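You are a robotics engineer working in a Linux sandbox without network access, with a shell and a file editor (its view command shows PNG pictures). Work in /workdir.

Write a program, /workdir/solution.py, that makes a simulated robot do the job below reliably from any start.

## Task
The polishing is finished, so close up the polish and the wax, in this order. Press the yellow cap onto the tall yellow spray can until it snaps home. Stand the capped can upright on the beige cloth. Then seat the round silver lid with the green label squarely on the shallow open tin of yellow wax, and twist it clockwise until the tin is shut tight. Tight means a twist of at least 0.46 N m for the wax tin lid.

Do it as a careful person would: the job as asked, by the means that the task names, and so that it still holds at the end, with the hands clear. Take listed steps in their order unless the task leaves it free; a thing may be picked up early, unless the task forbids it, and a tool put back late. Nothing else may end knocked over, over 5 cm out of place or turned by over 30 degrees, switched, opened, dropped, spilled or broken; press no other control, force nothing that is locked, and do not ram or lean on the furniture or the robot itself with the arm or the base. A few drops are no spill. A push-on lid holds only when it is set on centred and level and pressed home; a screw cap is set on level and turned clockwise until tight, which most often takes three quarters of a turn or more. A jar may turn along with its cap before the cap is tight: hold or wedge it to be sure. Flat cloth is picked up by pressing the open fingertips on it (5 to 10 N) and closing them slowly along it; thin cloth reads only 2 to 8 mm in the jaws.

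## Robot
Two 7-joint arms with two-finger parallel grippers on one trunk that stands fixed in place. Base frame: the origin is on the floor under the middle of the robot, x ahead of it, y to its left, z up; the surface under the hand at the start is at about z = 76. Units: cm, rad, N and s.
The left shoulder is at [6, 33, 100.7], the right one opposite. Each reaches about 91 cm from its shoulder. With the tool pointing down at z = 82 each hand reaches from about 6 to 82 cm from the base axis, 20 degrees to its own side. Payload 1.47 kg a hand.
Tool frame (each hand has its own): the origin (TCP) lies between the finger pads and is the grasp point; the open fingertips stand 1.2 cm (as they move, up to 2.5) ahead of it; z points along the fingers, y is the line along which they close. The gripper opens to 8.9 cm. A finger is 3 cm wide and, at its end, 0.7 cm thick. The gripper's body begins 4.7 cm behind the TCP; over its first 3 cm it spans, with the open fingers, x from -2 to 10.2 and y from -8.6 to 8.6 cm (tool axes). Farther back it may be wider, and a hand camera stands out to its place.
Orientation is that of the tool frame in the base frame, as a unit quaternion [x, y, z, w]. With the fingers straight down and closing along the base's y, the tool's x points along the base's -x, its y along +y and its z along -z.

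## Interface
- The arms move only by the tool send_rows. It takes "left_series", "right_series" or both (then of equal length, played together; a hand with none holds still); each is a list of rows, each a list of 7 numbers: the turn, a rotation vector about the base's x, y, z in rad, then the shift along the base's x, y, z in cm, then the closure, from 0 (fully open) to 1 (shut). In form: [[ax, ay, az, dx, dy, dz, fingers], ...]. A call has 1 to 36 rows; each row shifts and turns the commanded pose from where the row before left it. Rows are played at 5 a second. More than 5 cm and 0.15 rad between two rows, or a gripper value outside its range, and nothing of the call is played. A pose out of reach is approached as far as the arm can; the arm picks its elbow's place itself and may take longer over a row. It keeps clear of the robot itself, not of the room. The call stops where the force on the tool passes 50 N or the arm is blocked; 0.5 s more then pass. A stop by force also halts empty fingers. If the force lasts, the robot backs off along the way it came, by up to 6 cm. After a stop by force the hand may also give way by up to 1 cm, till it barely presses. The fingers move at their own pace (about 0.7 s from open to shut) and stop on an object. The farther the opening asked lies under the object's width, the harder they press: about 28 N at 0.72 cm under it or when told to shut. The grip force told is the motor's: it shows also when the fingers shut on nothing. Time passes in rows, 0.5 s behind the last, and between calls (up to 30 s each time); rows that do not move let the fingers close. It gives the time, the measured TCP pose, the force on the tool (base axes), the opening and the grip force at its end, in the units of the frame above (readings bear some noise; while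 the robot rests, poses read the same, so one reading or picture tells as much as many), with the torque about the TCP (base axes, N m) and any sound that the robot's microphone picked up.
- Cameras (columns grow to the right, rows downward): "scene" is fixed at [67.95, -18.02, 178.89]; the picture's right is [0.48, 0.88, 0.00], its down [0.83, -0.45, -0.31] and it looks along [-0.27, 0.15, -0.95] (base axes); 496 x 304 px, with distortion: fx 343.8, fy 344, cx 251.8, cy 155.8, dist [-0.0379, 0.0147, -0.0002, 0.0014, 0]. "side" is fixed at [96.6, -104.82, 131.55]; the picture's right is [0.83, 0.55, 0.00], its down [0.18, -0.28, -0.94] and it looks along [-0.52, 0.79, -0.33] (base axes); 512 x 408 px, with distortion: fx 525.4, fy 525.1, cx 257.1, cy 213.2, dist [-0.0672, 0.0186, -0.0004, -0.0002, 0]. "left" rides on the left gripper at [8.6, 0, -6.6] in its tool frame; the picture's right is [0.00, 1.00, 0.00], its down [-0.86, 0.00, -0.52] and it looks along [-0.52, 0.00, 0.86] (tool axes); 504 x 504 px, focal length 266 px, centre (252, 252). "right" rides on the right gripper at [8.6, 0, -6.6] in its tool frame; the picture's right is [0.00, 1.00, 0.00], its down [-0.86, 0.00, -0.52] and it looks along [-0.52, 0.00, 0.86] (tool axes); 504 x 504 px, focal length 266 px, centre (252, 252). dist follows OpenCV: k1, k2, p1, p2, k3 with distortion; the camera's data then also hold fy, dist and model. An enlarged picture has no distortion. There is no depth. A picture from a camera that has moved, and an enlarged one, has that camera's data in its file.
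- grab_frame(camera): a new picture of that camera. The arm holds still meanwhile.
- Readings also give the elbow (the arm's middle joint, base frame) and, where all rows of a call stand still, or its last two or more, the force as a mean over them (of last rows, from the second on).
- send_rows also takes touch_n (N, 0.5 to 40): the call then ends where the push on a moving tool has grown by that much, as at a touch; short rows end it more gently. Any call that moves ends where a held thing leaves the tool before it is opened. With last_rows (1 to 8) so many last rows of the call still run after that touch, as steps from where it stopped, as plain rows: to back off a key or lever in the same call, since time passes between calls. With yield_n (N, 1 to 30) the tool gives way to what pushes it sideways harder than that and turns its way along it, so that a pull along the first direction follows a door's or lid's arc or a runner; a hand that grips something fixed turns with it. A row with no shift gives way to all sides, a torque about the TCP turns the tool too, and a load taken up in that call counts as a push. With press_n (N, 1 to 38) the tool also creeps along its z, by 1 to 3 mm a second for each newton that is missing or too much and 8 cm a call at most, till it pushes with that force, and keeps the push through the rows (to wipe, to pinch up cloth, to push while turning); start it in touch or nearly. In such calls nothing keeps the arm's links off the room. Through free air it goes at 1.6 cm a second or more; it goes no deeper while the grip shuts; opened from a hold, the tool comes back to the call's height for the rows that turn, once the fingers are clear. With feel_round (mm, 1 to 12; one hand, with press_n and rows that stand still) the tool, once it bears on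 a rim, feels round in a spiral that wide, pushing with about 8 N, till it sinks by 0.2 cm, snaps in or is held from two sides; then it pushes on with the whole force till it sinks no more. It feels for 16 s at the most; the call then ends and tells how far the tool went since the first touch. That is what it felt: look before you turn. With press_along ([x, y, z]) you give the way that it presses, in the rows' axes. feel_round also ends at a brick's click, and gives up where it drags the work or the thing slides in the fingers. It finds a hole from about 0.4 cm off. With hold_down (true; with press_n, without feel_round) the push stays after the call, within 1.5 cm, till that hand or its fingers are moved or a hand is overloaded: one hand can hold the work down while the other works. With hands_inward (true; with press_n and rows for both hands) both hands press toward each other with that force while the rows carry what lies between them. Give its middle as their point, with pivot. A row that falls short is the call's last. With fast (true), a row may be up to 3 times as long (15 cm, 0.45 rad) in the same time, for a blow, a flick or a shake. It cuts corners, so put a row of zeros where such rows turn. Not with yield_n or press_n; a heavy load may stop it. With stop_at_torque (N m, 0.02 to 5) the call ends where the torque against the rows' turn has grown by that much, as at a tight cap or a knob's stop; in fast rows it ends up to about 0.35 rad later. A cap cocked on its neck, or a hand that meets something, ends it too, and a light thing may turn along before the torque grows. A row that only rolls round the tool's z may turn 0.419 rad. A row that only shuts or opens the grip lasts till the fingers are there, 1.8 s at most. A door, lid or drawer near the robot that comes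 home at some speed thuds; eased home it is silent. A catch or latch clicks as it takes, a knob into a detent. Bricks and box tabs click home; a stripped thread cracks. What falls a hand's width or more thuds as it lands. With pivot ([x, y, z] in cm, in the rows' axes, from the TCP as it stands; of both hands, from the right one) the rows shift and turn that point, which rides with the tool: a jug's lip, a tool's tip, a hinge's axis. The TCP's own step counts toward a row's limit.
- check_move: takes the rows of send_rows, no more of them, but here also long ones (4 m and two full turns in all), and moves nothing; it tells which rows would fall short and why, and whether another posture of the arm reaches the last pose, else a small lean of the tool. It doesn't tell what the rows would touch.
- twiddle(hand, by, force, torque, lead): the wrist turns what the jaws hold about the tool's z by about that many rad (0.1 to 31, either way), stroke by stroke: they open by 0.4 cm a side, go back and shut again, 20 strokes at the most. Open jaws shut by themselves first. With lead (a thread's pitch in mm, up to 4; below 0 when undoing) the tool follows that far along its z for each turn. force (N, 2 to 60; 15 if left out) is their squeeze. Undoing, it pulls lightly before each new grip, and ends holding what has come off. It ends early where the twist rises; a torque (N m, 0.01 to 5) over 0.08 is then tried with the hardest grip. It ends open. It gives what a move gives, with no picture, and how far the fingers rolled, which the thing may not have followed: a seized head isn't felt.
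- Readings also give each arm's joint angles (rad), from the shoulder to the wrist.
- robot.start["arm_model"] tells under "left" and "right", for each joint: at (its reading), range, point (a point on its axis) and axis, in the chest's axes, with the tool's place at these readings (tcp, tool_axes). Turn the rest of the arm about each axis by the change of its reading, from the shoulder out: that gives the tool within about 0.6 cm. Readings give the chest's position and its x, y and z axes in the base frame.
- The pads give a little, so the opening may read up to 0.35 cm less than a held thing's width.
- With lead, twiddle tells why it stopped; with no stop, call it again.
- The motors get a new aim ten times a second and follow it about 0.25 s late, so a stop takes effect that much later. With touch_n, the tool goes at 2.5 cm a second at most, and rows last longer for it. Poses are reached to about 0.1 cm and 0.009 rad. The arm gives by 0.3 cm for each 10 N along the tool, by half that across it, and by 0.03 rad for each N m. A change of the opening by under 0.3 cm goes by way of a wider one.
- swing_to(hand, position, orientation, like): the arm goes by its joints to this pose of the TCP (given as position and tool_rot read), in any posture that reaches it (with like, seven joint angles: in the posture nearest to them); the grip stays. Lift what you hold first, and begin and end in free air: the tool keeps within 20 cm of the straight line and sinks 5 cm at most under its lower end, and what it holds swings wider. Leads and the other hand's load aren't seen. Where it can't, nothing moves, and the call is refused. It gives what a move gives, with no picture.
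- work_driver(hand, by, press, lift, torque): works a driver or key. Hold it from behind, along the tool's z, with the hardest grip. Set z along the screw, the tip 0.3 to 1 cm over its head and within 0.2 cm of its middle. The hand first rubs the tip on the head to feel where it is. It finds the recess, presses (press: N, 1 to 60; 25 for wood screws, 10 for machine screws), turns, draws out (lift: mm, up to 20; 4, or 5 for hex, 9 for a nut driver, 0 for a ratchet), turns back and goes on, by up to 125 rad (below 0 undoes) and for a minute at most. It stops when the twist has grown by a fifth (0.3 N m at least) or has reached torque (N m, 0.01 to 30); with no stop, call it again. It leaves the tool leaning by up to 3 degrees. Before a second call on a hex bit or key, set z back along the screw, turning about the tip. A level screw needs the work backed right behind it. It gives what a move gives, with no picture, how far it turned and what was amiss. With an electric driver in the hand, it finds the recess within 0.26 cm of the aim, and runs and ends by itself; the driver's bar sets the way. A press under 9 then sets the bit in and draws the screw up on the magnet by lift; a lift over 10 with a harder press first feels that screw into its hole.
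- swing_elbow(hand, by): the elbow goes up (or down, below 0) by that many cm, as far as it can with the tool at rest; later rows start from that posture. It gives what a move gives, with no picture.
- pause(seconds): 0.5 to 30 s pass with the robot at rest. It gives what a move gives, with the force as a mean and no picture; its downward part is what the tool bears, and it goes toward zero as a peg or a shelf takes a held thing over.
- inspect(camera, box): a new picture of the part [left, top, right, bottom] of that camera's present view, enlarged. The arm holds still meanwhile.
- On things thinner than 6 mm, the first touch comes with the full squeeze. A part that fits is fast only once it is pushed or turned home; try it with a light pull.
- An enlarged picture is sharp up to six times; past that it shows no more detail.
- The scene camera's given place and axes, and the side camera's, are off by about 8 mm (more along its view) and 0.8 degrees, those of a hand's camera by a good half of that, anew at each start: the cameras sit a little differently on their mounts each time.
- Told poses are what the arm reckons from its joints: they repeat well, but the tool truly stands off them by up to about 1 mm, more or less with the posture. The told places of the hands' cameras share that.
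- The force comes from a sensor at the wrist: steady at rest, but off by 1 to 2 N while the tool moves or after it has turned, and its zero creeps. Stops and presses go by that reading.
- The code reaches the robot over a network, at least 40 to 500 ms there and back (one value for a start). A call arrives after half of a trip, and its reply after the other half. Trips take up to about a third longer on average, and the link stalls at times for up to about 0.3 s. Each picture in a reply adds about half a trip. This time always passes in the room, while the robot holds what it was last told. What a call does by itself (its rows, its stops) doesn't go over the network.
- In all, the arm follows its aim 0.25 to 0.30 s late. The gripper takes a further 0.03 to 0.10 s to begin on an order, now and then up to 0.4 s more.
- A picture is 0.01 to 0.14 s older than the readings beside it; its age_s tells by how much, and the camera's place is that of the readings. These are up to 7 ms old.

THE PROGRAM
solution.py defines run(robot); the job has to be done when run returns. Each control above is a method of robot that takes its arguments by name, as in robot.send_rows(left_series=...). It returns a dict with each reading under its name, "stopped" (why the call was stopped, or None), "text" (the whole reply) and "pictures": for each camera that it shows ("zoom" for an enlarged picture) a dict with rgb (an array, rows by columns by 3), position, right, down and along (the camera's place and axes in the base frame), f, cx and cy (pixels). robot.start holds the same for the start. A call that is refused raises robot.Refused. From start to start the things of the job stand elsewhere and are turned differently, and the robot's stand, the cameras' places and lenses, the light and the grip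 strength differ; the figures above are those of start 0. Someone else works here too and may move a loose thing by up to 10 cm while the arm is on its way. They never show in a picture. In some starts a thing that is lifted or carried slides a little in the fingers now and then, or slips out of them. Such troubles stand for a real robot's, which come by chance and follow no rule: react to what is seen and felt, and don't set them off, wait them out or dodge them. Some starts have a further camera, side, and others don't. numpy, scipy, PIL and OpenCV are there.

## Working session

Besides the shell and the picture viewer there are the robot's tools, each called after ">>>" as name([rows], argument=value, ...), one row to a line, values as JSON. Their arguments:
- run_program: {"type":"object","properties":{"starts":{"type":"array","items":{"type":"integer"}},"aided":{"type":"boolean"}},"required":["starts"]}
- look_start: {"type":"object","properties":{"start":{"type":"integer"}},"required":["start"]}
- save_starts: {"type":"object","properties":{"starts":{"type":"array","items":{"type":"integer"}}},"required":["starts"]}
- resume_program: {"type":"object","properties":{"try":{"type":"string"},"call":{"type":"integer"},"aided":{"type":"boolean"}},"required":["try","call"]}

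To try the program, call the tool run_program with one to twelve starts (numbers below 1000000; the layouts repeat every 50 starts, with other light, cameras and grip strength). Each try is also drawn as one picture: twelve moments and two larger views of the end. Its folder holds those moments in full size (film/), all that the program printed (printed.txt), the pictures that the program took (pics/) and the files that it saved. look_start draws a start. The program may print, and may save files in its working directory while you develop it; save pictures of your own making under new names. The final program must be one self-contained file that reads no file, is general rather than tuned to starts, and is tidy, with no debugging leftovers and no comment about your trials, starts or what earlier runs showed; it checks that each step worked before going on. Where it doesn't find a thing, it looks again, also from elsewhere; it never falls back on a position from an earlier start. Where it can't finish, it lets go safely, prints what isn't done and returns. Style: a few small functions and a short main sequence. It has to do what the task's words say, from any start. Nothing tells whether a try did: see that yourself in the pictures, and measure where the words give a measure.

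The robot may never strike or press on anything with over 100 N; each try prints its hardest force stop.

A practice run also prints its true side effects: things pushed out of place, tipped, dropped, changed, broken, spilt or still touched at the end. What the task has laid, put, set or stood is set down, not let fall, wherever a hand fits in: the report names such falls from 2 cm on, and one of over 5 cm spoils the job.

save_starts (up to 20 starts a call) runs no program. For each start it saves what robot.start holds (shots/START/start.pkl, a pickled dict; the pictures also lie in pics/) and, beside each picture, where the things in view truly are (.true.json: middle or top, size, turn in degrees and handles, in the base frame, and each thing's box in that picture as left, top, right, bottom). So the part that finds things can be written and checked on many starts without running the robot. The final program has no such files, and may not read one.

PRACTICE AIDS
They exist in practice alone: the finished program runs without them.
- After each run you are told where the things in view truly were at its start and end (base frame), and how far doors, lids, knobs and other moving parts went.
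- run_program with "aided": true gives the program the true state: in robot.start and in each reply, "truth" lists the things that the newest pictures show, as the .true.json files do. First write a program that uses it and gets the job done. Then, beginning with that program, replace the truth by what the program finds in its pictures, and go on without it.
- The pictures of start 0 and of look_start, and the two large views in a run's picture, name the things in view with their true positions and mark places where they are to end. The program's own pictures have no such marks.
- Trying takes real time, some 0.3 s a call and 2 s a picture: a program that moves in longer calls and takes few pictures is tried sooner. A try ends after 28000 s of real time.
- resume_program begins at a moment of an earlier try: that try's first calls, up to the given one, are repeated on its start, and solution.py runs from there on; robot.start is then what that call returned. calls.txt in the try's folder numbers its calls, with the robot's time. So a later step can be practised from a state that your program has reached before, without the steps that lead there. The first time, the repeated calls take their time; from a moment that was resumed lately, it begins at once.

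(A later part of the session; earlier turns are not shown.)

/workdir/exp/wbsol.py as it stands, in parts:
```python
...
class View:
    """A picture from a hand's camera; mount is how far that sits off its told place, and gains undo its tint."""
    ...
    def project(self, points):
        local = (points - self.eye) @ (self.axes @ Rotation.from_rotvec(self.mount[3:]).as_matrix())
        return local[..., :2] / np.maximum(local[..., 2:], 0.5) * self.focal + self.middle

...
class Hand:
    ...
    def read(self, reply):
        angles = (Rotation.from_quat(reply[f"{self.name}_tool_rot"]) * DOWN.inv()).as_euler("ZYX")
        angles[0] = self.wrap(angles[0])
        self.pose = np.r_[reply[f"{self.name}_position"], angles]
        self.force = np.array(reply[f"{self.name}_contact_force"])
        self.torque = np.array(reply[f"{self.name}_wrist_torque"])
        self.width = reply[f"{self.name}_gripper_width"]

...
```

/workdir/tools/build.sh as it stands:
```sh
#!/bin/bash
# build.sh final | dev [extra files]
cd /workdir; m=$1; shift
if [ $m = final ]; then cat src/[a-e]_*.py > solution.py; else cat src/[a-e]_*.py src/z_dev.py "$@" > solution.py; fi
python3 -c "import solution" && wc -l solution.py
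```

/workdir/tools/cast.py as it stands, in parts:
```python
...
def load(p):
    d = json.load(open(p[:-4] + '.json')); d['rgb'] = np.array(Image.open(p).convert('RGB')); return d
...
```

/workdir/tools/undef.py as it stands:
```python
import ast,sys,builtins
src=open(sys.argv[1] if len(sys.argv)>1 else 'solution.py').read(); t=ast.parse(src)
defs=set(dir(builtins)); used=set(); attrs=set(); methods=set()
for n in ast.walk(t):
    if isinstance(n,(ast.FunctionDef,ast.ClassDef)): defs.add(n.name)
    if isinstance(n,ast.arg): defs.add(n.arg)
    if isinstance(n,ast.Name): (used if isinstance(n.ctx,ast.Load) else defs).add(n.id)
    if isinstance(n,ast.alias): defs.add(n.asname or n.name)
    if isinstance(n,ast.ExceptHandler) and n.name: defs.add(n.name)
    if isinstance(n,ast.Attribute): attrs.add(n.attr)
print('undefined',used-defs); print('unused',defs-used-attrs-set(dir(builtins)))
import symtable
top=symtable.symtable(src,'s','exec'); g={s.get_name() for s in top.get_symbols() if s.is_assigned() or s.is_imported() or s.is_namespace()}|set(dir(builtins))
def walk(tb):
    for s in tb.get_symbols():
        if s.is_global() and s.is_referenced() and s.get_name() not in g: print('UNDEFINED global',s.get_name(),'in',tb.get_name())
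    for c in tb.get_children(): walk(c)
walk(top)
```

```bash
cd /workdir && bash tools/build.sh final && python3 tools/undef.py; awk 'length>120' solution.py; diff exp/final_060.py solution.py; cp solution.py exp/final_063.py; rm -rf exp/src_063; cp -r src exp/src_063
```

```text
1193 solution.py
undefined set()
unused {'_', '__init__'}
UNDEFINED global self in top
143c143,144
< SEEN = 0.2   # the least score that counts as having seen a thing
---
> BENCH_TINT = np.array([1.05, 1.0, 0.97])   # its red, green and blue in proportion
> SEEN = 0.2                                 # the least score that counts as having seen a thing
147c148
<     """A picture from a hand's camera; mount is how far that camera sits off its told place."""
---
>     """A picture from a hand's camera; mount is how far that sits off its told place, and gains undo its tint."""
149c150
<     def __init__(self, picture, mount):
---
>     def __init__(self, picture, mount, gains):
154c155
<         self.layers = colour_layers(picture["rgb"].astype(np.float32))
---
>         self.layers = colour_layers(np.minimum(picture["rgb"] * gains, 255).astype(np.float32))
186,187c187,188
<     soft -= np.median(soft[len(soft) // 4:len(soft) // 2], axis=(0, 1))
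<     like_bench = (np.abs(soft[..., 0] - soft[..., 2]) < 0.11) & (np.abs(soft.mean(2)) < 0.5)
---
>     off_bench = soft - np.median(soft[len(soft) // 4:len(soft) // 2], axis=(0, 1))
>     like_bench = (np.abs(off_bench[..., 0] - off_bench[..., 2]) < 0.11) & (np.abs(off_bench.mean(2)) < 0.5)
194a196
>         "tint": soft - soft[..., 1:2],
206a209,215
> def white_balance(view):
>     """Gains for red, green and blue that give the bench its true tint, and leave what is burnt out white."""
>     pixels = view.project(np.c_[BENCH_GRID, np.full(len(BENCH_GRID), BENCH)])
>     gains = BENCH_TINT / np.exp(np.nanmedian(view.sample("tint", pixels), axis=0))
>     return gains / gains.min()
> 
> 
377c386
<         self.mount, self.calibrated, self.camera_offsets = np.zeros(6), False, []
---
>         self.mount, self.gains, self.calibrated, self.camera_offsets = np.zeros(6), np.ones(3), False, []
379a389
>         self.gains = white_balance(self.view_of(robot.start, name))
512c522
<         view = View(self.listen(reply)["pictures"][camera], self.mount)
---
>         view = View(self.listen(reply)["pictures"][camera], self.mount, self.gains)
```

>>> run_program(starts=[87,88,89,90,91,92,93,94,95,96,97,98])

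```text
start 87: the program ran to its end; ended at 514 s after 265 calls; force stops 0; side effects: none; picture: runs/063_start87/film.png
truly, at the start (base frame, cm): furniture polish can middle [40.3, 28.2, 85.7], turned -127.0 degrees; polishing cloth middle [56.6, -32.0, 76.8], its own corners [[50.5, -19.0, 76.1], [58.4, -34.1, 76.1], [60.8, -44.9, 76.1], [70.4, -30.9, 76.1]], 70% lying open; wax tin middle [36.2, -15.3, 77.1], turned -90.0 degrees; wax tin lid middle [40.0, 3.0, 83.5], turned -90.0 degrees; maple test block middle [40.0, 3.0, 79.5], turned -90.0 degrees; lid middle [36.0, -25.0, 78.6], turned -90.0 degrees; bench brush middle [56.8, 21.9, 78.3], turned -90.0 degrees; cross screwdriver middle [54.5, -3.0, 77.5], turned -86.0 degrees
truly, at the end (base frame, cm): furniture polish can middle [57.6, -31.8, 85.9], turned -127.0 degrees; polishing cloth middle [56.6, -32.0, 76.6], its own corners [[50.6, -18.9, 76.1], [58.1, -34.2, 76.0], [61.0, -44.9, 76.1], [70.4, -30.8, 76.2]], 70% lying open; wax tin middle [36.3, -15.1, 77.1], turned -102.0 degrees; lid middle [57.6, -31.5, 95.1], turned -90.0 degrees; wax tin lid middle [36.3, -15.1, 78.1], turned 147.0 degrees
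truly, parts that move: sixth tuning key turns from 0 (shut) to 360 (open) degrees: -0 at the start, -0 to -0 on the way, -0 at the end; second tuning key turns from 0 (shut) to 360 (open) degrees: 0 at the start, 0 to 0 on the way, 0 at the end; third tuning key turns from 0 (shut) to 360 (open) degrees: 0 at the start, 0 to 0 on the way, 0 at the end; fourth tuning key turns from 0 (shut) to 360 (open) degrees: -0 at the start, -0 to -0 on the way, -0 at the end; fifth tuning key turns from 0 (shut) to 360 (open) degrees: 0 at the start, 0 to 0 on the way, 0 at the end; first tuning key turns from 0 (shut) to 360 (open) degrees: 0 at the start, 0 to 0 on the way, 0 at the end
Done.

start 88: the program ran to its end; ended at 655 s after 295 calls; force stops 0; side effects: none; picture: runs/063_start88/film.png
truly, at the start (base frame, cm): furniture polish can middle [49.7, 24.3, 85.7], turned -126.0 degrees; polishing cloth middle [61.6, -22.0, 76.8], its own corners [[55.5, -9.0, 76.1], [63.4, -24.1, 76.1], [65.9, -34.9, 76.1], [75.4, -20.9, 76.1]], 70% lying open; wax tin middle [37.0, -5.8, 77.1], turned -4.0 degrees; lid middle [41.0, -15.0, 78.6], turned -90.0 degrees; wax tin lid middle [45.0, 13.0, 83.5], turned -90.0 degrees; maple test block middle [45.0, 13.0, 79.5], turned -90.0 degrees; cross screwdriver middle [59.5, 7.0, 77.5], turned -86.0 degrees
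truly, at the end (base frame, cm): furniture polish can middle [63.1, -22.2, 85.9], turned -121.0 degrees; polishing cloth middle [61.7, -22.0, 76.6], its own corners [[55.5, -9.0, 76.1], [63.2, -24.1, 76.0], [65.9, -34.9, 76.1], [75.4, -20.9, 76.2]], 70% lying open; wax tin middle [37.3, -5.6, 77.1], turned -16.0 degrees; lid middle [63.0, -21.9, 95.1], turned -88.0 degrees; wax tin lid middle [37.3, -5.6, 78.1], turned 176.0 degrees; guitar neck middle [63.9, -45.7, 78.7], turned -90.0 degrees; bench brush middle [61.8, 31.9, 78.3], turned -90.0 degrees
truly, parts that move: first tuning key turns from 0 (shut) to 360 (open) degrees: 0 at the start, 0 to 0 on the way, 0 at the end; second tuning key turns from 0 (shut) to 360 (open) degrees: 0 at the start, 0 to 0 on the way, 0 at the end; third tuning key turns from 0 (shut) to 360 (open) degrees: 0 at the start, 0 to 0 on the way, 0 at the end; fourth tuning key turns from 0 (shut) to 360 (open) degrees: -0 at the start, -0 to -0 on the way, -0 at the end; fifth tuning key turns from 0 (shut) to 360 (open) degrees: 0 at the start, 0 to 0 on the way, 0 at the end
Setback: the capped can slid in the fingers
Done.

start 89: the program ran to its end; ended at 565 s after 255 calls; force stops 0; side effects: none; picture: runs/063_start89/film.png
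truly, at the start (base frame, cm): furniture polish can middle [39.5, 2.2, 85.7], turned -130.0 degrees; polishing cloth middle [66.6, -27.0, 76.8], its own corners [[60.5, -14.0, 76.1], [68.4, -29.1, 76.1], [70.8, -39.9, 76.1], [80.4, -25.9, 76.1]], 70% lying open; wax tin middle [49.9, -5.5, 77.1], turned -9.0 degrees; wax tin lid middle [50.0, 8.0, 83.5], turned -90.0 degrees; maple test block middle [50.0, 8.0, 79.5], turned -90.0 degrees; lid middle [46.0, -20.0, 78.6], turned -90.0 degrees; cross screwdriver middle [64.5, 2.0, 77.5], turned -86.0 degrees
truly, at the end (base frame, cm): furniture polish can middle [68.6, -28.1, 85.9], turned -131.0 degrees; polishing cloth middle [66.5, -26.9, 76.6], its own corners [[60.7, -13.8, 76.1], [67.9, -29.2, 76.0], [70.8, -39.9, 76.1], [80.4, -25.9, 76.1]], 71% lying open; wax tin middle [50.1, -5.5, 77.1], turned -23.0 degrees; lid middle [68.6, -28.0, 95.1], turned -101.0 degrees
truly, parts that move: first tuning key turns from 0 (shut) to 360 (open) degrees: 0 at the start, 0 to 0 on the way, 0 at the end; second tuning key turns from 0 (shut) to 360 (open) degrees: 0 at the start, 0 to 0 on the way, 0 at the end; third tuning key turns from 0 (shut) to 360 (open) degrees: 0 at the start, 0 to 0 on the way, 0 at the end; fourth tuning key turns from 0 (shut) to 360 (open) degrees: -0 at the start, -0 to -0 on the way, -0 at the end; fifth tuning key turns from 0 (shut) to 360 (open) degrees: 0 at the start, 0 to 0 on the way, 0 at the end
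Setback: the capped can slid in the fingers
Done.

start 90: the program ran to its end; ended at 557 s after 259 calls; force stops 0; side effects: none; picture: runs/063_start90/film.png
truly, at the start (base frame, cm): furniture polish can middle [43.6, 42.7, 85.7], turned 57.0 degrees; polishing cloth middle [61.6, -27.0, 76.8], its own corners [[55.6, -14.0, 76.1], [63.4, -29.1, 76.1], [65.9, -39.9, 76.1], [75.4, -25.9, 76.1]], 70% lying open; wax tin middle [37.0, -9.2, 77.1], turned 53.0 degrees; wax tin lid middle [45.0, 8.0, 83.5], turned -90.0 degrees; lid middle [41.0, -20.0, 78.6], turned -90.0 degrees; maple test block middle [45.0, 8.0, 79.5], turned -90.0 degrees
truly, at the end (base frame, cm): furniture polish can middle [62.5, -27.3, 85.9], turned 57.0 degrees; polishing cloth middle [61.7, -27.0, 76.6], its own corners [[55.6, -13.9, 76.1], [63.1, -29.1, 76.0], [65.9, -39.9, 76.1], [75.4, -25.9, 76.1]], 70% lying open; wax tin middle [37.2, -8.9, 77.1], turned 47.0 degrees; lid middle [62.4, -27.1, 95.1], turned -90.0 degrees; wax tin lid middle [37.2, -8.9, 78.1], turned 162.0 degrees
truly, parts that move: third tuning key turns from 0 (shut) to 360 (open) degrees: 0 at the start, 0 to 0 on the way, 0 at the end; first tuning key turns from 0 (shut) to 360 (open) degrees: 0 at the start, 0 to 0 on the way, 0 at the end; second tuning key turns from 0 (shut) to 360 (open) degrees: 0 at the start, 0 to 0 on the way, 0 at the end; fourth tuning key turns from 0 (shut) to 360 (open) degrees: -0 at the start, -0 to -0 on the way, -0 at the end
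Done.

start 91: the program ran to its end; ended at 587 s after 259 calls; force stops 0; side effects: none; picture: runs/063_start91/film.png
truly, at the start (base frame, cm): furniture polish can middle [36.3, 43.5, 85.7], turned 57.0 degrees; polishing cloth middle [56.6, -22.0, 76.8], its own corners [[50.5, -9.0, 76.1], [58.4, -24.1, 76.1], [60.9, -34.9, 76.1], [70.4, -20.9, 76.1]], 70% lying open; wax tin middle [29.4, -3.7, 77.1], turned -102.0 degrees; wax tin lid middle [40.0, 13.0, 83.5], turned -90.0 degrees; maple test block middle [40.0, 13.0, 79.5], turned -90.0 degrees; lid middle [36.0, -15.0, 78.6], turned -90.0 degrees
truly, at the end (base frame, cm): furniture polish can middle [57.9, -22.8, 85.9], turned 58.0 degrees; polishing cloth middle [56.6, -22.0, 76.6], its own corners [[50.6, -8.9, 76.1], [58.2, -24.1, 76.0], [60.9, -34.9, 76.1], [70.4, -20.9, 76.3]], 70% lying open; wax tin middle [29.5, -3.5, 77.1], turned -110.0 degrees; lid middle [57.9, -22.6, 95.1], turned -90.0 degrees; guitar neck middle [58.9, -45.7, 78.7], turned -90.0 degrees; bench brush middle [56.8, 31.9, 78.3], turned -90.0 degrees; wax tin lid middle [29.5, -3.5, 78.1], turned 164.0 degrees
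truly, parts that move: first tuning key turns from 0 (shut) to 360 (open) degrees: 0 at the start, 0 to 0 on the way, 0 at the end; second tuning key turns from 0 (shut) to 360 (open) degrees: 0 at the start, 0 to 0 on the way, 0 at the end; third tuning key turns from 0 (shut) to 360 (open) degrees: 0 at the start, 0 to 0 on the way, 0 at the end; fourth tuning key turns from 0 (shut) to 360 (open) degrees: -0 at the start, -0 to -0 on the way, -0 at the end; fifth tuning key turns from 0 (shut) to 360 (open) degrees: 0 at the start, 0 to 0 on the way, 0 at the end
Done.

start 92: the program ran to its end; ended at 515 s after 271 calls; force stops 0; side effects: none; picture: runs/063_start92/film.png
truly, at the start (base frame, cm): furniture polish can middle [47.4, 35.3, 85.7], turned 34.0 degrees; polishing cloth middle [61.6, -32.0, 76.8], its own corners [[55.5, -19.0, 76.1], [63.4, -34.1, 76.1], [65.8, -44.9, 76.1], [75.4, -30.9, 76.1]], 70% lying open; wax tin middle [43.9, -7.1, 77.1], turned 88.0 degrees; wax tin lid middle [45.0, 3.0, 83.5], turned -90.0 degrees; maple test block middle [45.0, 3.0, 79.5], turned -90.0 degrees; lid middle [41.0, -25.0, 78.6], turned -90.0 degrees; cross screwdriver middle [59.5, -3.0, 77.5], turned -86.0 degrees; bench brush middle [61.8, 21.9, 78.3], turned -90.0 degrees
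truly, at the end (base frame, cm): furniture polish can middle [62.5, -32.7, 85.9], turned 33.0 degrees; polishing cloth middle [61.6, -32.0, 76.5], its own corners [[55.6, -18.9, 76.1], [63.1, -34.2, 76.0], [65.9, -44.9, 76.1], [75.4, -30.9, 76.3]], 70% lying open; wax tin middle [44.0, -7.0, 77.1], turned 83.0 degrees; lid middle [62.5, -32.6, 95.1], turned -94.0 degrees; wax tin lid middle [44.0, -7.0, 78.1], turned 138.0 degrees
truly, parts that move: first tuning key turns from 0 (shut) to 360 (open) degrees: 0 at the start, 0 to 0 on the way, 0 at the end; third tuning key turns from 0 (shut) to 360 (open) degrees: 0 at the start, 0 to 0 on the way, 0 at the end; fourth tuning key turns from 0 (shut) to 360 (open) degrees: -0 at the start, -0 to -0 on the way, -0 at the end; fifth tuning key turns from 0 (shut) to 360 (open) degrees: 0 at the start, 0 to 0 on the way, 0 at the end; second tuning key turns from 0 (shut) to 360 (open) degrees: 0 at the start, 0 to 0 on the way, 0 at the end
Setback: the spray can slid in the fingers
Done.

start 93: the program ran to its end; ended at 556 s after 302 calls; force stops 0; side effects: none; picture: runs/063_start93/film.png
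truly, at the start (base frame, cm): furniture polish can middle [39.1, 40.4, 85.7], turned -85.0 degrees; polishing cloth middle [56.6, -27.0, 76.8], its own corners [[50.5, -14.0, 76.1], [58.4, -29.1, 76.1], [60.8, -39.9, 76.1], [70.4, -25.9, 76.1]], 70% lying open; wax tin middle [39.5, -3.7, 77.1], turned -25.0 degrees; lid middle [36.0, -20.0, 78.6], turned -90.0 degrees; wax tin lid middle [40.0, 8.0, 83.5], turned -90.0 degrees; maple test block middle [40.0, 8.0, 79.5], turned -90.0 degrees; cross screwdriver middle [54.5, 2.0, 77.5], turned -86.0 degrees
truly, at the end (base frame, cm): furniture polish can middle [58.1, -27.2, 85.9], turned -83.0 degrees; polishing cloth middle [56.6, -27.0, 76.6], its own corners [[50.6, -13.9, 76.1], [58.2, -29.1, 76.0], [60.9, -39.9, 76.1], [70.4, -25.8, 76.3]], 70% lying open; wax tin middle [45.6, -6.1, 77.1], turned -33.0 degrees; lid middle [58.1, -26.9, 95.1], turned -82.0 degrees; guitar neck middle [58.9, -50.7, 78.7], turned -90.0 degrees; wax tin lid middle [45.6, -6.1, 78.1], turned 166.0 degrees; bench brush middle [56.8, 26.9, 78.3], turned -90.0 degrees
truly, parts that move: first tuning key turns from 0 (shut) to 360 (open) degrees: 0 at the start, 0 to 0 on the way, 0 at the end; second tuning key turns from 0 (shut) to 360 (open) degrees: 0 at the start, 0 to 0 on the way, 0 at the end; third tuning key turns from 0 (shut) to 360 (open) degrees: 0 at the start, 0 to 0 on the way, 0 at the end; fourth tuning key turns from 0 (shut) to 360 (open) degrees: -0 at the start, -0 to -0 on the way, -0 at the end; fifth tuning key turns from 0 (shut) to 360 (open) degrees: 0 at the start, 0 to 0 on the way, 0 at the end
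Setback: the capped can slid in the fingers
Done.

start 94: the program ran to its end; ended at 514 s after 264 calls; force stops 0; side effects: none; picture: runs/063_start94/film.png
truly, at the start (base frame, cm): furniture polish can middle [49.5, 21.8, 85.7], turned -151.0 degrees; polishing cloth middle [61.6, -27.0, 76.8], its own corners [[55.5, -14.0, 76.1], [63.4, -29.1, 76.1], [65.8, -39.9, 76.1], [75.4, -25.9, 76.1]], 70% lying open; wax tin middle [43.1, -9.5, 77.1], turned -125.0 degrees; lid middle [41.0, -20.0, 78.6], turned -90.0 degrees; wax tin lid middle [45.0, 8.0, 83.5], turned -90.0 degrees; maple test block middle [45.0, 8.0, 79.5], turned -90.0 degrees
truly, at the end (base frame, cm): furniture polish can middle [62.6, -27.3, 85.9], turned -151.0 degrees; polishing cloth middle [61.7, -27.0, 76.6], its own corners [[55.6, -13.9, 76.1], [63.2, -29.1, 76.0], [65.9, -39.9, 76.1], [75.4, -25.9, 76.2]], 70% lying open; wax tin middle [43.3, -9.4, 77.1], turned -140.0 degrees; lid middle [62.5, -27.1, 95.1], turned -92.0 degrees; wax tin lid middle [43.3, -9.4, 78.1], turned 151.0 degrees
truly, parts that move: first tuning key turns from 0 (shut) to 360 (open) degrees: 0 at the start, 0 to 0 on the way, 0 at the end; third tuning key turns from 0 (shut) to 360 (open) degrees: 0 at the start, 0 to 0 on the way, 0 at the end; fourth tuning key turns from 0 (shut) to 360 (open) degrees: -0 at the start, -0 to -0 on the way, -0 at the end; fifth tuning key turns from 0 (shut) to 360 (open) degrees: 0 at the start, 0 to 0 on the way, 0 at the end; second tuning key turns from 0 (shut) to 360 (open) degrees: 0 at the start, 0 to 0 on the way, 0 at the end
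Done.

start 95: the program ran to its end; ended at 633 s after 276 calls; force stops 0; side effects: none; picture: runs/063_start95/film.png
truly, at the start (base frame, cm): furniture polish can middle [45.3, 33.5, 85.7], turned 8.0 degrees; polishing cloth middle [56.6, -27.0, 76.8], its own corners [[50.6, -14.0, 76.1], [58.4, -29.1, 76.1], [60.9, -39.9, 76.1], [70.4, -25.9, 76.1]], 70% lying open; wax tin middle [29.8, 8.6, 77.1], turned -47.0 degrees; wax tin lid middle [40.0, 8.0, 83.5], turned -90.0 degrees; lid middle [36.0, -20.0, 78.6], turned -90.0 degrees; maple test block middle [40.0, 8.0, 79.5], turned -90.0 degrees; bench brush middle [56.8, 26.9, 78.3], turned -90.0 degrees; cross screwdriver middle [54.5, 2.0, 77.5], turned -86.0 degrees; penlight battery middle [64.0, -6.5, 78.5], turned -90.0 degrees; pencil middle [64.5, 25.5, 76.4], turned -81.0 degrees
truly, at the end (base frame, cm): furniture polish can middle [58.1, -27.7, 85.9], turned 8.0 degrees; polishing cloth middle [56.6, -27.0, 76.6], its own corners [[50.6, -13.9, 76.1], [58.2, -29.1, 76.0], [60.9, -39.9, 76.1], [70.4, -25.8, 76.3]], 69% lying open; wax tin middle [30.0, 8.9, 77.1], turned -59.0 degrees; lid middle [58.0, -27.5, 95.1], turned -97.0 degrees; guitar neck middle [58.9, -50.7, 78.7], turned -90.0 degrees; bench brush middle [56.8, 26.9, 78.3], turned -90.0 degrees
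truly, parts that move: first tuning key turns from 0 (shut) to 360 (open) degrees: 0 at the start, 0 to 0 on the way, 0 at the end; second tuning key turns from 0 (shut) to 360 (open) degrees: 0 at the start, 0 to 0 on the way, 0 at the end; third tuning key turns from 0 (shut) to 360 (open) degrees: 0 at the start, 0 to 0 on the way, 0 at the end; fourth tuning key turns from 0 (shut) to 360 (open) degrees: -0 at the start, -0 to -0 on the way, -0 at the end; fifth tuning key turns from 0 (shut) to 360 (open) degrees: 0 at the start, 0 to 0 on the way, 0 at the end
Done.

start 96: the program ran to its end; ended at 541 s after 260 calls; force stops 0; side effects: none; picture: runs/063_start96/film.png
truly, at the start (base frame, cm): furniture polish can middle [52.2, 32.3, 85.7], turned 98.0 degrees; polishing cloth middle [61.6, -32.0, 76.8], its own corners [[55.5, -19.0, 76.1], [63.4, -34.1, 76.1], [65.8, -44.9, 76.1], [75.4, -30.9, 76.1]], 70% lying open; wax tin middle [38.2, -7.8, 77.1], turned 50.0 degrees; wax tin lid middle [45.0, 3.0, 83.5], turned -90.0 degrees; lid middle [41.0, -25.0, 78.6], turned -90.0 degrees; maple test block middle [45.0, 3.0, 79.5], turned -90.0 degrees; cross screwdriver middle [59.5, -3.0, 77.5], turned -86.0 degrees
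truly, at the end (base frame, cm): furniture polish can middle [62.6, -32.3, 85.9], turned 99.0 degrees; polishing cloth middle [61.7, -32.0, 76.6], its own corners [[55.6, -18.9, 76.1], [63.1, -34.2, 76.0], [65.9, -44.9, 76.1], [75.4, -30.9, 76.1]], 70% lying open; wax tin middle [38.3, -7.6, 77.1], turned 44.0 degrees; lid middle [62.5, -32.1, 95.1], turned -90.0 degrees; wax tin lid middle [38.3, -7.6, 78.1], turned 164.0 degrees
truly, parts that move: first tuning key turns from 0 (shut) to 360 (open) degrees: 0 at the start, 0 to 0 on the way, 0 at the end; second tuning key turns from 0 (shut) to 360 (open) degrees: 0 at the start, 0 to 0 on the way, 0 at the end; third tuning key turns from 0 (shut) to 360 (open) degrees: 0 at the start, 0 to 0 on the way, 0 at the end; fourth tuning key turns from 0 (shut) to 360 (open) degrees: -0 at the start, -0 to -0 on the way, -0 at the end
Done.

start 97: the program ran to its end; ended at 684 s after 327 calls; force stops 0; side effects: none; picture: runs/063_start97/film.png
truly, at the start (base frame, cm): furniture polish can middle [51.4, 32.6, 85.7], turned 77.0 degrees; polishing cloth middle [61.6, -27.0, 76.8], its own corners [[55.5, -14.0, 76.1], [63.4, -29.1, 76.1], [65.8, -39.9, 76.1], [75.4, -25.9, 76.1]], 70% lying open; wax tin middle [38.4, -7.1, 77.1], turned -49.0 degrees; lid middle [41.0, -20.0, 78.6], turned -90.0 degrees; wax tin lid middle [45.0, 8.0, 83.5], turned -90.0 degrees; maple test block middle [45.0, 8.0, 79.5], turned -90.0 degrees; cross screwdriver middle [59.5, 2.0, 77.5], turned -86.0 degrees
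truly, at the end (base frame, cm): furniture polish can middle [62.6, -27.2, 85.9], turned 81.0 degrees; polishing cloth middle [61.6, -27.0, 76.6], its own corners [[55.6, -13.9, 76.1], [63.2, -29.1, 76.0], [65.9, -39.9, 76.1], [75.4, -25.9, 76.2]], 70% lying open; wax tin middle [39.6, -13.4, 77.1], turned -62.0 degrees; lid middle [62.6, -27.0, 95.1], turned 102.0 degrees; wax tin lid middle [39.6, -13.4, 78.1], turned 166.0 degrees
truly, parts that move: tools drawer slides from 0 (shut) to 400 (open) mm: 0 at the start, 0 to 0 on the way, 0 at the end; first tuning key turns from 0 (shut) to 360 (open) degrees: 0 at the start, 0 to 0 on the way, 0 at the end; second tuning key turns from 0 (shut) to 360 (open) degrees: 0 at the start, 0 to 0 on the way, 0 at the end; third tuning key turns from 0 (shut) to 360 (open) degrees: 0 at the start, 0 to 0 on the way, 0 at the end; fourth tuning key turns from 0 (shut) to 360 (open) degrees: -0 at the start, -0 to -0 on the way, -0 at the end
Setback: the yellow cap slid in the fingers
Done.

start 98: the program ran to its end; ended at 633 s after 308 calls; force stops 0; side effects: none; picture: runs/063_start98/film.png
truly, at the start (base frame, cm): furniture polish can middle [41.5, 34.0, 85.7], turned 25.0 degrees; polishing cloth middle [56.6, -27.0, 76.8], its own corners [[50.6, -14.0, 76.1], [58.4, -29.1, 76.1], [60.9, -39.9, 76.1], [70.4, -25.9, 76.1]], 70% lying open; wax tin middle [34.3, -4.5, 77.1], turned 108.0 degrees; wax tin lid middle [40.0, 8.0, 83.5], turned -90.0 degrees; maple test block middle [40.0, 8.0, 79.5], turned -90.0 degrees; cross screwdriver middle [54.5, 2.0, 77.5], turned -86.0 degrees; lid middle [36.0, -20.0, 78.6], turned -90.0 degrees; bench brush middle [56.8, 26.9,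 78.3], turned -90.0 degrees; spare pickup middle [60.5, 7.0, 76.8], turned -90.0 degrees; pencil middle [64.5, 25.5, 76.4], turned -81.0 degrees
truly, at the end (base frame, cm): furniture polish can middle [58.1, -27.3, 85.9], turned 25.0 degrees; polishing cloth middle [56.6, -27.0, 76.6], its own corners [[50.6, -13.9, 76.1], [58.2, -29.1, 76.0], [60.9, -39.9, 76.1], [70.4, -25.8, 76.3]], 69% lying open; wax tin middle [34.7, -3.9, 77.1], turned 96.0 degrees; lid middle [58.1, -27.1, 95.1], turned -90.0 degrees; guitar neck middle [58.9, -50.7, 78.7], turned -90.0 degrees; wax tin lid middle [34.7, -3.9, 78.1], turned 50.0 degrees; bench brush middle [56.8, 26.9, 78.3], turned -90.0 degrees
truly, parts that move: third tuning key turns from 0 (shut) to 360 (open) degrees: 0 at the start, 0 to 0 on the way, 0 at the end; fourth tuning key turns from 0 (shut) to 360 (open) degrees: -0 at the start, -0 to -0 on the way, -0 at the end; second tuning key turns from 0 (shut) to 360 (open) degrees: 0 at the start, 0 to 0 on the way, 0 at the end; fifth tuning key turns from 0 (shut) to 360 (open) degrees: 0 at the start, 0 to 0 on the way, 0 at the end; first tuning key turns from 0 (shut) to 360 (open) degrees: 0 at the start, 0 to 0 on the way, 0 at the end; sixth tuning key turns from 0 (shut) to 360 (open) degrees: -0 at the start, -0 to -0 on the way, -0 at the end
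Done.
```

```bash
cd /workdir && ls runs/063_start93/film; python3 - <<'EOF'
import glob, json, numpy as np, cv2
from PIL import Image, ImageDraw
tiles = []
for s in range(87, 99):
    ps = sorted(glob.glob(f'runs/063_start{s}/film/*'))
    print(s, [p.split('/')[-1] for p in ps[-3:]], Image.open(ps[-1]).size) if s == 87 else None
EOF
head -5 runs/063_start93/calls.txt | cut -c1-250
```

```text
00_0s.png
01_27s.png
02_61s.png
03_95s.png
04_120s.png
05_152s.png
06_183s.png
07_228s.png
08_292s.png
09_367s.png
10_458s.png
11_556s.png
87 ['09_339s.png', '10_424s.png', '11_514s.png'] (640, 400)
1 1.9 s swing_to
2 3.8 s swing_to
3 3.9 s grab_frame
4 5.4 s swing_to
5 5.5 s grab_frame
```

View /workdir/runs/063_start93/film.png

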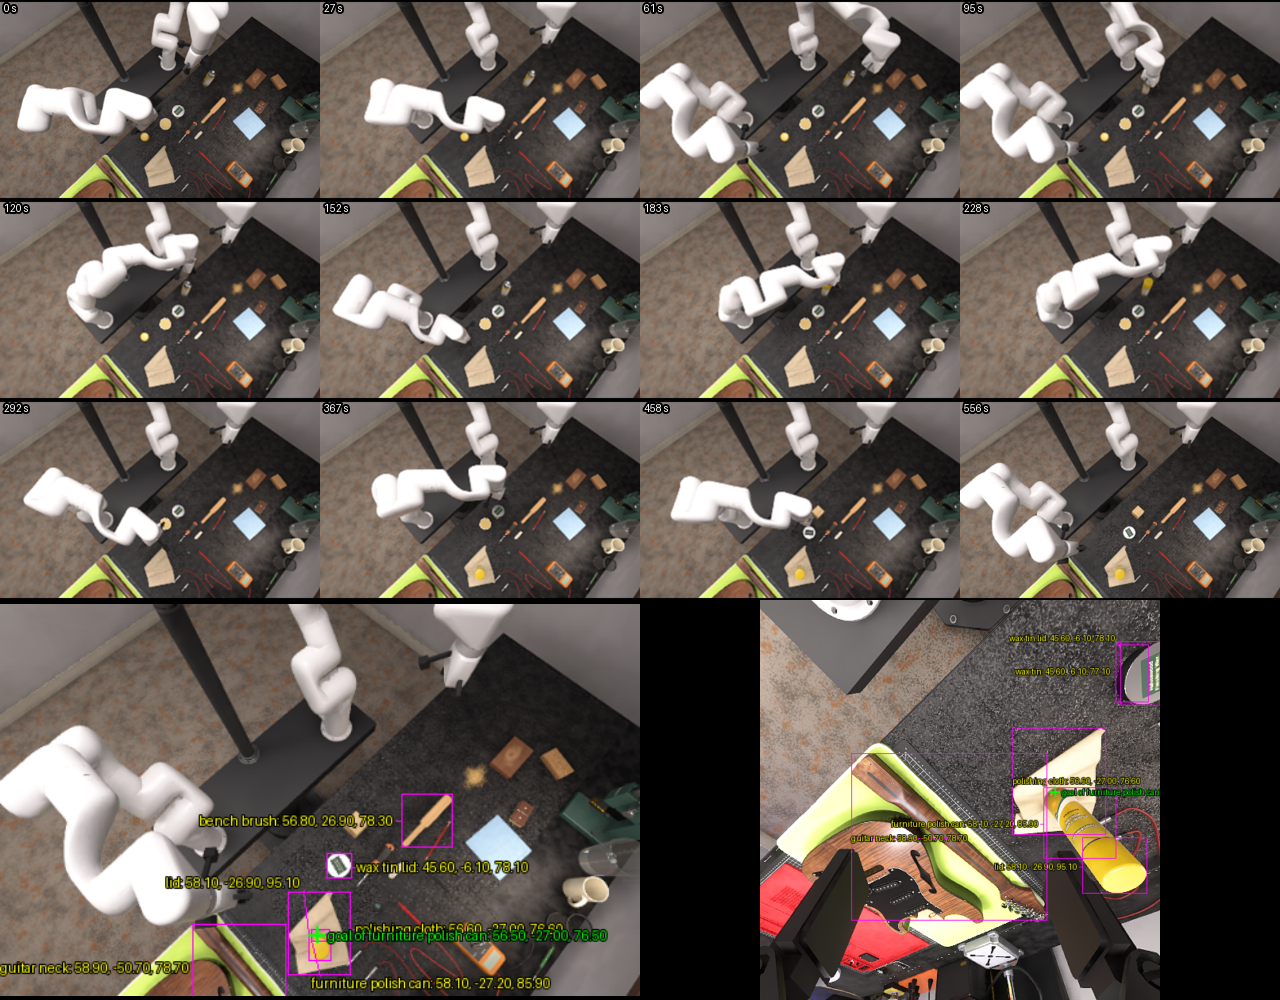

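```bash
cd /workdir && cat > tools/endcheck.py <<'EOF'
import sys, glob, json, os; sys.path.insert(0, '.'); sys.path.insert(0, 'tools')
from cast import *
from PIL import ImageDraw
def crop(p, c, half, size):
    d = load(p); v = View(d, np.zeros(6), np.ones(3))
    g = np.stack(np.meshgrid(np.linspace(-half, half, size), np.linspace(-half, half, size), indexing='ij'), -1) + c[:2]
    px = v.project(np.dstack([g, np.full((size, size), c[2])])).astype(np.float32)
    return cv2.remap(d['rgb'], px, None, cv2.INTER_LINEAR), d
def label(a, t):
    im = Image.fromarray(a); ImageDraw.Draw(im).text((2, 2), t, fill=(0, 255, 255)); return np.array(im)
rows = []
for s, c in ((93, (42.5, -5, 78)), (97, (39, -10, 78))):
    r = f'runs/063_start{s}'; T = {int(l.split()[0]): l.split()[1] for l in open(r + '/calls.txt')}
    ps = [p for p in sorted(glob.glob(r + '/pics/*_right.png'))][-11:-1]
    rows.append(np.hstack([label(crop(p, np.array(c), 13, 150)[0], f"{s} {T[int(os.path.basename(p)[:3])]}s") for p in ps]))
ends = {87: (36.3, -15.1), 88: (37.3, -5.6), 89: (50.1, -5.5), 90: (37.2, -8.9), 91: (29.5, -3.5), 92: (44, -7), 93: (45.6, -6.1), 94: (43.3, -9.4), 95: (30, 8.9), 96: (38.3, -7.6), 97: (39.6, -13.4), 98: (34.7, -3.9)}
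t = []
for s in ends:
    im = np.array(Image.open(sorted(glob.glob(f'runs/063_start{s}/film/*'))[-1]).convert('RGB'))
    t.append(label(np.ascontiguousarray(im[150:400, 230:480]), str(s)))
rows += [np.hstack(t[:6]), np.hstack(t[6:])]
Image.fromarray(np.vstack(rows)).save('exp/end063.png')
EOF
python3 tools/endcheck.py
```

```text
Traceback (most recent call last):
  File "/workdir/tools/endcheck.py", line 15, in <module>
    rows.append(np.hstack([label(crop(p, np.array(c), 13, 150)[0], f"{s} {T[int(os.path.basename(p)[:3])]}s") for p in ps]))
                                                                          ~^^^^^^^^^^^^^^^^^^^^^^^^^^^^^^
KeyError: 313
```

View /workdir/exp/end063.png

```text
The path /workdir/exp/end063.png does not exist. Please provide a valid path.
```

```bash
cd /workdir && grep -c grab_frame runs/063_start93/calls.txt; ls runs/063_start93/pics | grep -E "(right|left).png" | grep -v ^000 | wc -l; python3 - <<'EOF'
s = open('tools/endcheck.py').read()
s = s.replace("T = {int(l.split()[0]): l.split()[1] for l in open(r + '/calls.txt')}", "T = dict(zip(sorted(int(os.path.basename(p)[:3]) for p in glob.glob(r + '/pics/*t.png'))[2:], [l.split()[1] for l in open(r + '/calls.txt') if 'grab_frame' in l]))")
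open('tools/endcheck.py', 'w').write(s)
EOF
python3 tools/endcheck.py
```

```text
37
37
```

View /workdir/exp/end063.png

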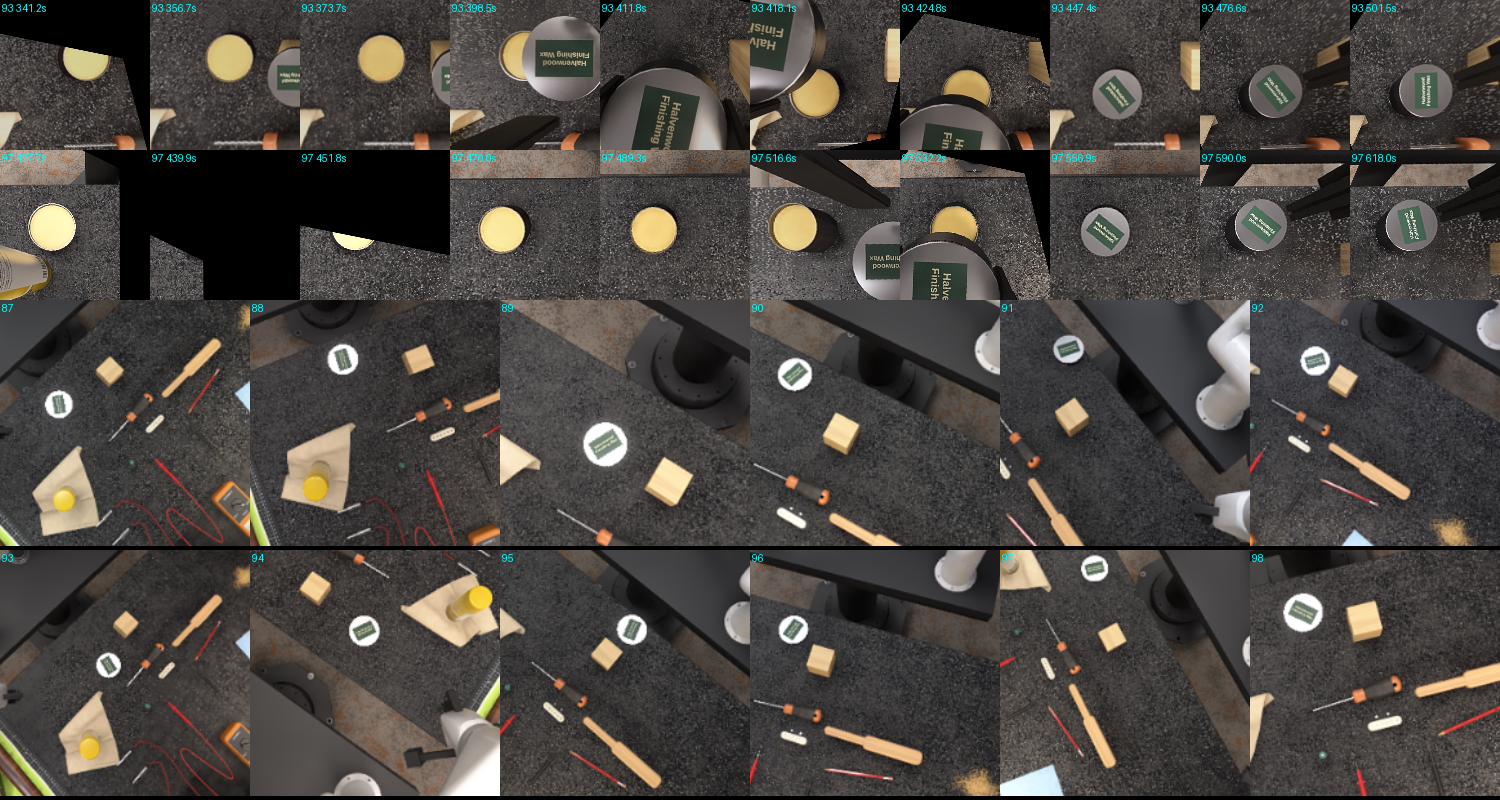

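```bash
cd /workdir && cat > tools/tin97.py <<'EOF'
import sys, glob, json, os; sys.path.insert(0, '.'); sys.path.insert(0, 'tools')
src = open('tools/endcheck.py').read().split('rows = []')[0]; exec(src)
r = 'runs/063_start97'
ps = sorted(glob.glob(r + '/pics/*t.png'))[2:]
T = [l.split()[1] for l in open(r + '/calls.txt') if 'grab_frame' in l]
tiles = []
for p, t in zip(ps, T):
    if float(t) < 475:
        a, d = crop(p, np.array((39, -10, 78)), 15, 150)
        if (a.sum(2) > 0).mean() > 0.4: tiles.append(label(a, f"{t}s {np.round(d['position']).astype(int)}"))
tiles += [tiles[0] * 0] * (-len(tiles) % 9)
Image.fromarray(np.vstack([np.hstack(tiles[i:i + 9]) for i in range(0, len(tiles), 9)])).save('exp/tin97.png')
EOF
python3 tools/tin97.py
```

```text
(no output)
```

View /workdir/exp/tin97.png

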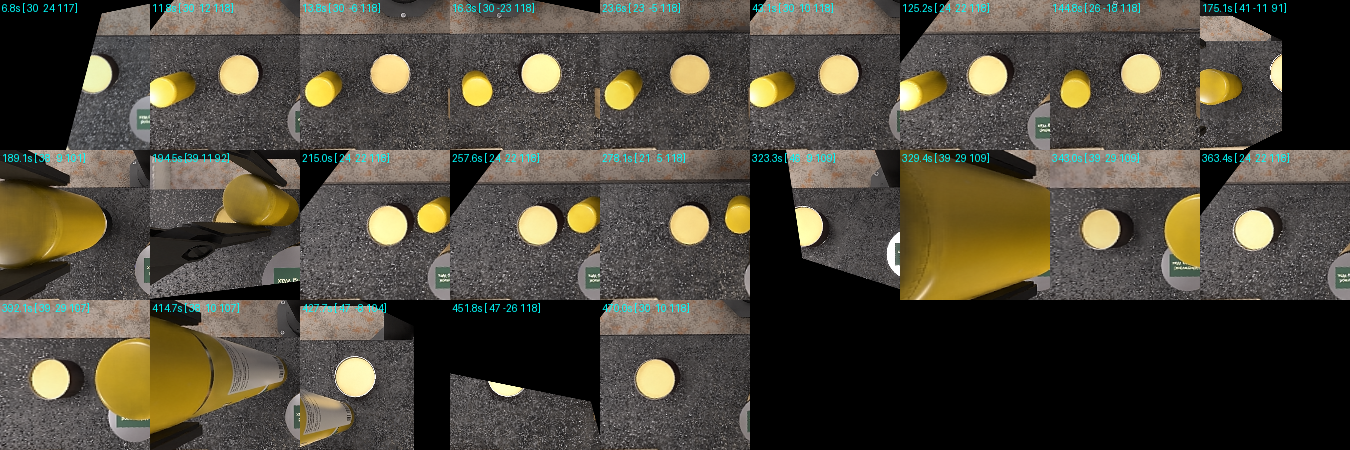

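```bash
cd /workdir && cat > tools/tin97b.py <<'EOF'
import sys, glob, json, os; sys.path.insert(0, '.'); sys.path.insert(0, 'tools')
src = open('tools/endcheck.py').read().split('rows = []')[0]; exec(src)
r = 'runs/063_start97'
ps = [p for p in sorted(glob.glob(r + '/pics/*.png')) if '/000_' not in p]
T = [l.split()[1] for l in open(r + '/calls.txt') if 'grab_frame' in l or 'inspect' in l]
tiles = []
for p, t in zip(ps, T):
    if 277 < float(t) < 330 and 'zoom' not in p:
        d = load(p); tiles.append(label(cv2.resize(d['rgb'], (340, 340)), f"{t}s {np.round(d['position']).astype(int)}")); print(t, d['position'], d['right'])
Image.fromarray(np.hstack(tiles)).save('exp/tin97b.png')
EOF
python3 tools/tin97b.py; awk '$2>290 && $2<330' runs/063_start97/calls.txt; ls runs/063_start97/film
```

```text
278.1 [20.71, 4.87, 117.7] [0.1975, 0.9803, -0.005]
306.9 [31.86, -4.54, 90.88] [-0.8677, 0.497, -0.0021]
323.3 [45.86, 8.63, 109.28] [-0.3025, -0.9531, 0.0028]
329.4 [39.19, 28.68, 109.22] [1.0, 0.0038, 0.0018]
150 293.1 s send_rows
151 294.3 s send_rows
152 296.1 s swing_to
153 304.1 s send_rows
154 306.7 s send_rows
155 306.9 s grab_frame
156 308.1 s send_rows
157 312.1 s send_rows
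158 314.0 s send_rows
159 318.4 s send_rows
160 323.1 s send_rows
161 323.3 s grab_frame
162 329.1 s send_rows
163 329.4 s grab_frame
00_0s.png
01_29s.png
02_63s.png
03_91s.png
04_122s.png
05_153s.png
06_211s.png
07_272s.png
08_343s.png
09_426s.png
10_557s.png
11_684s.png
```

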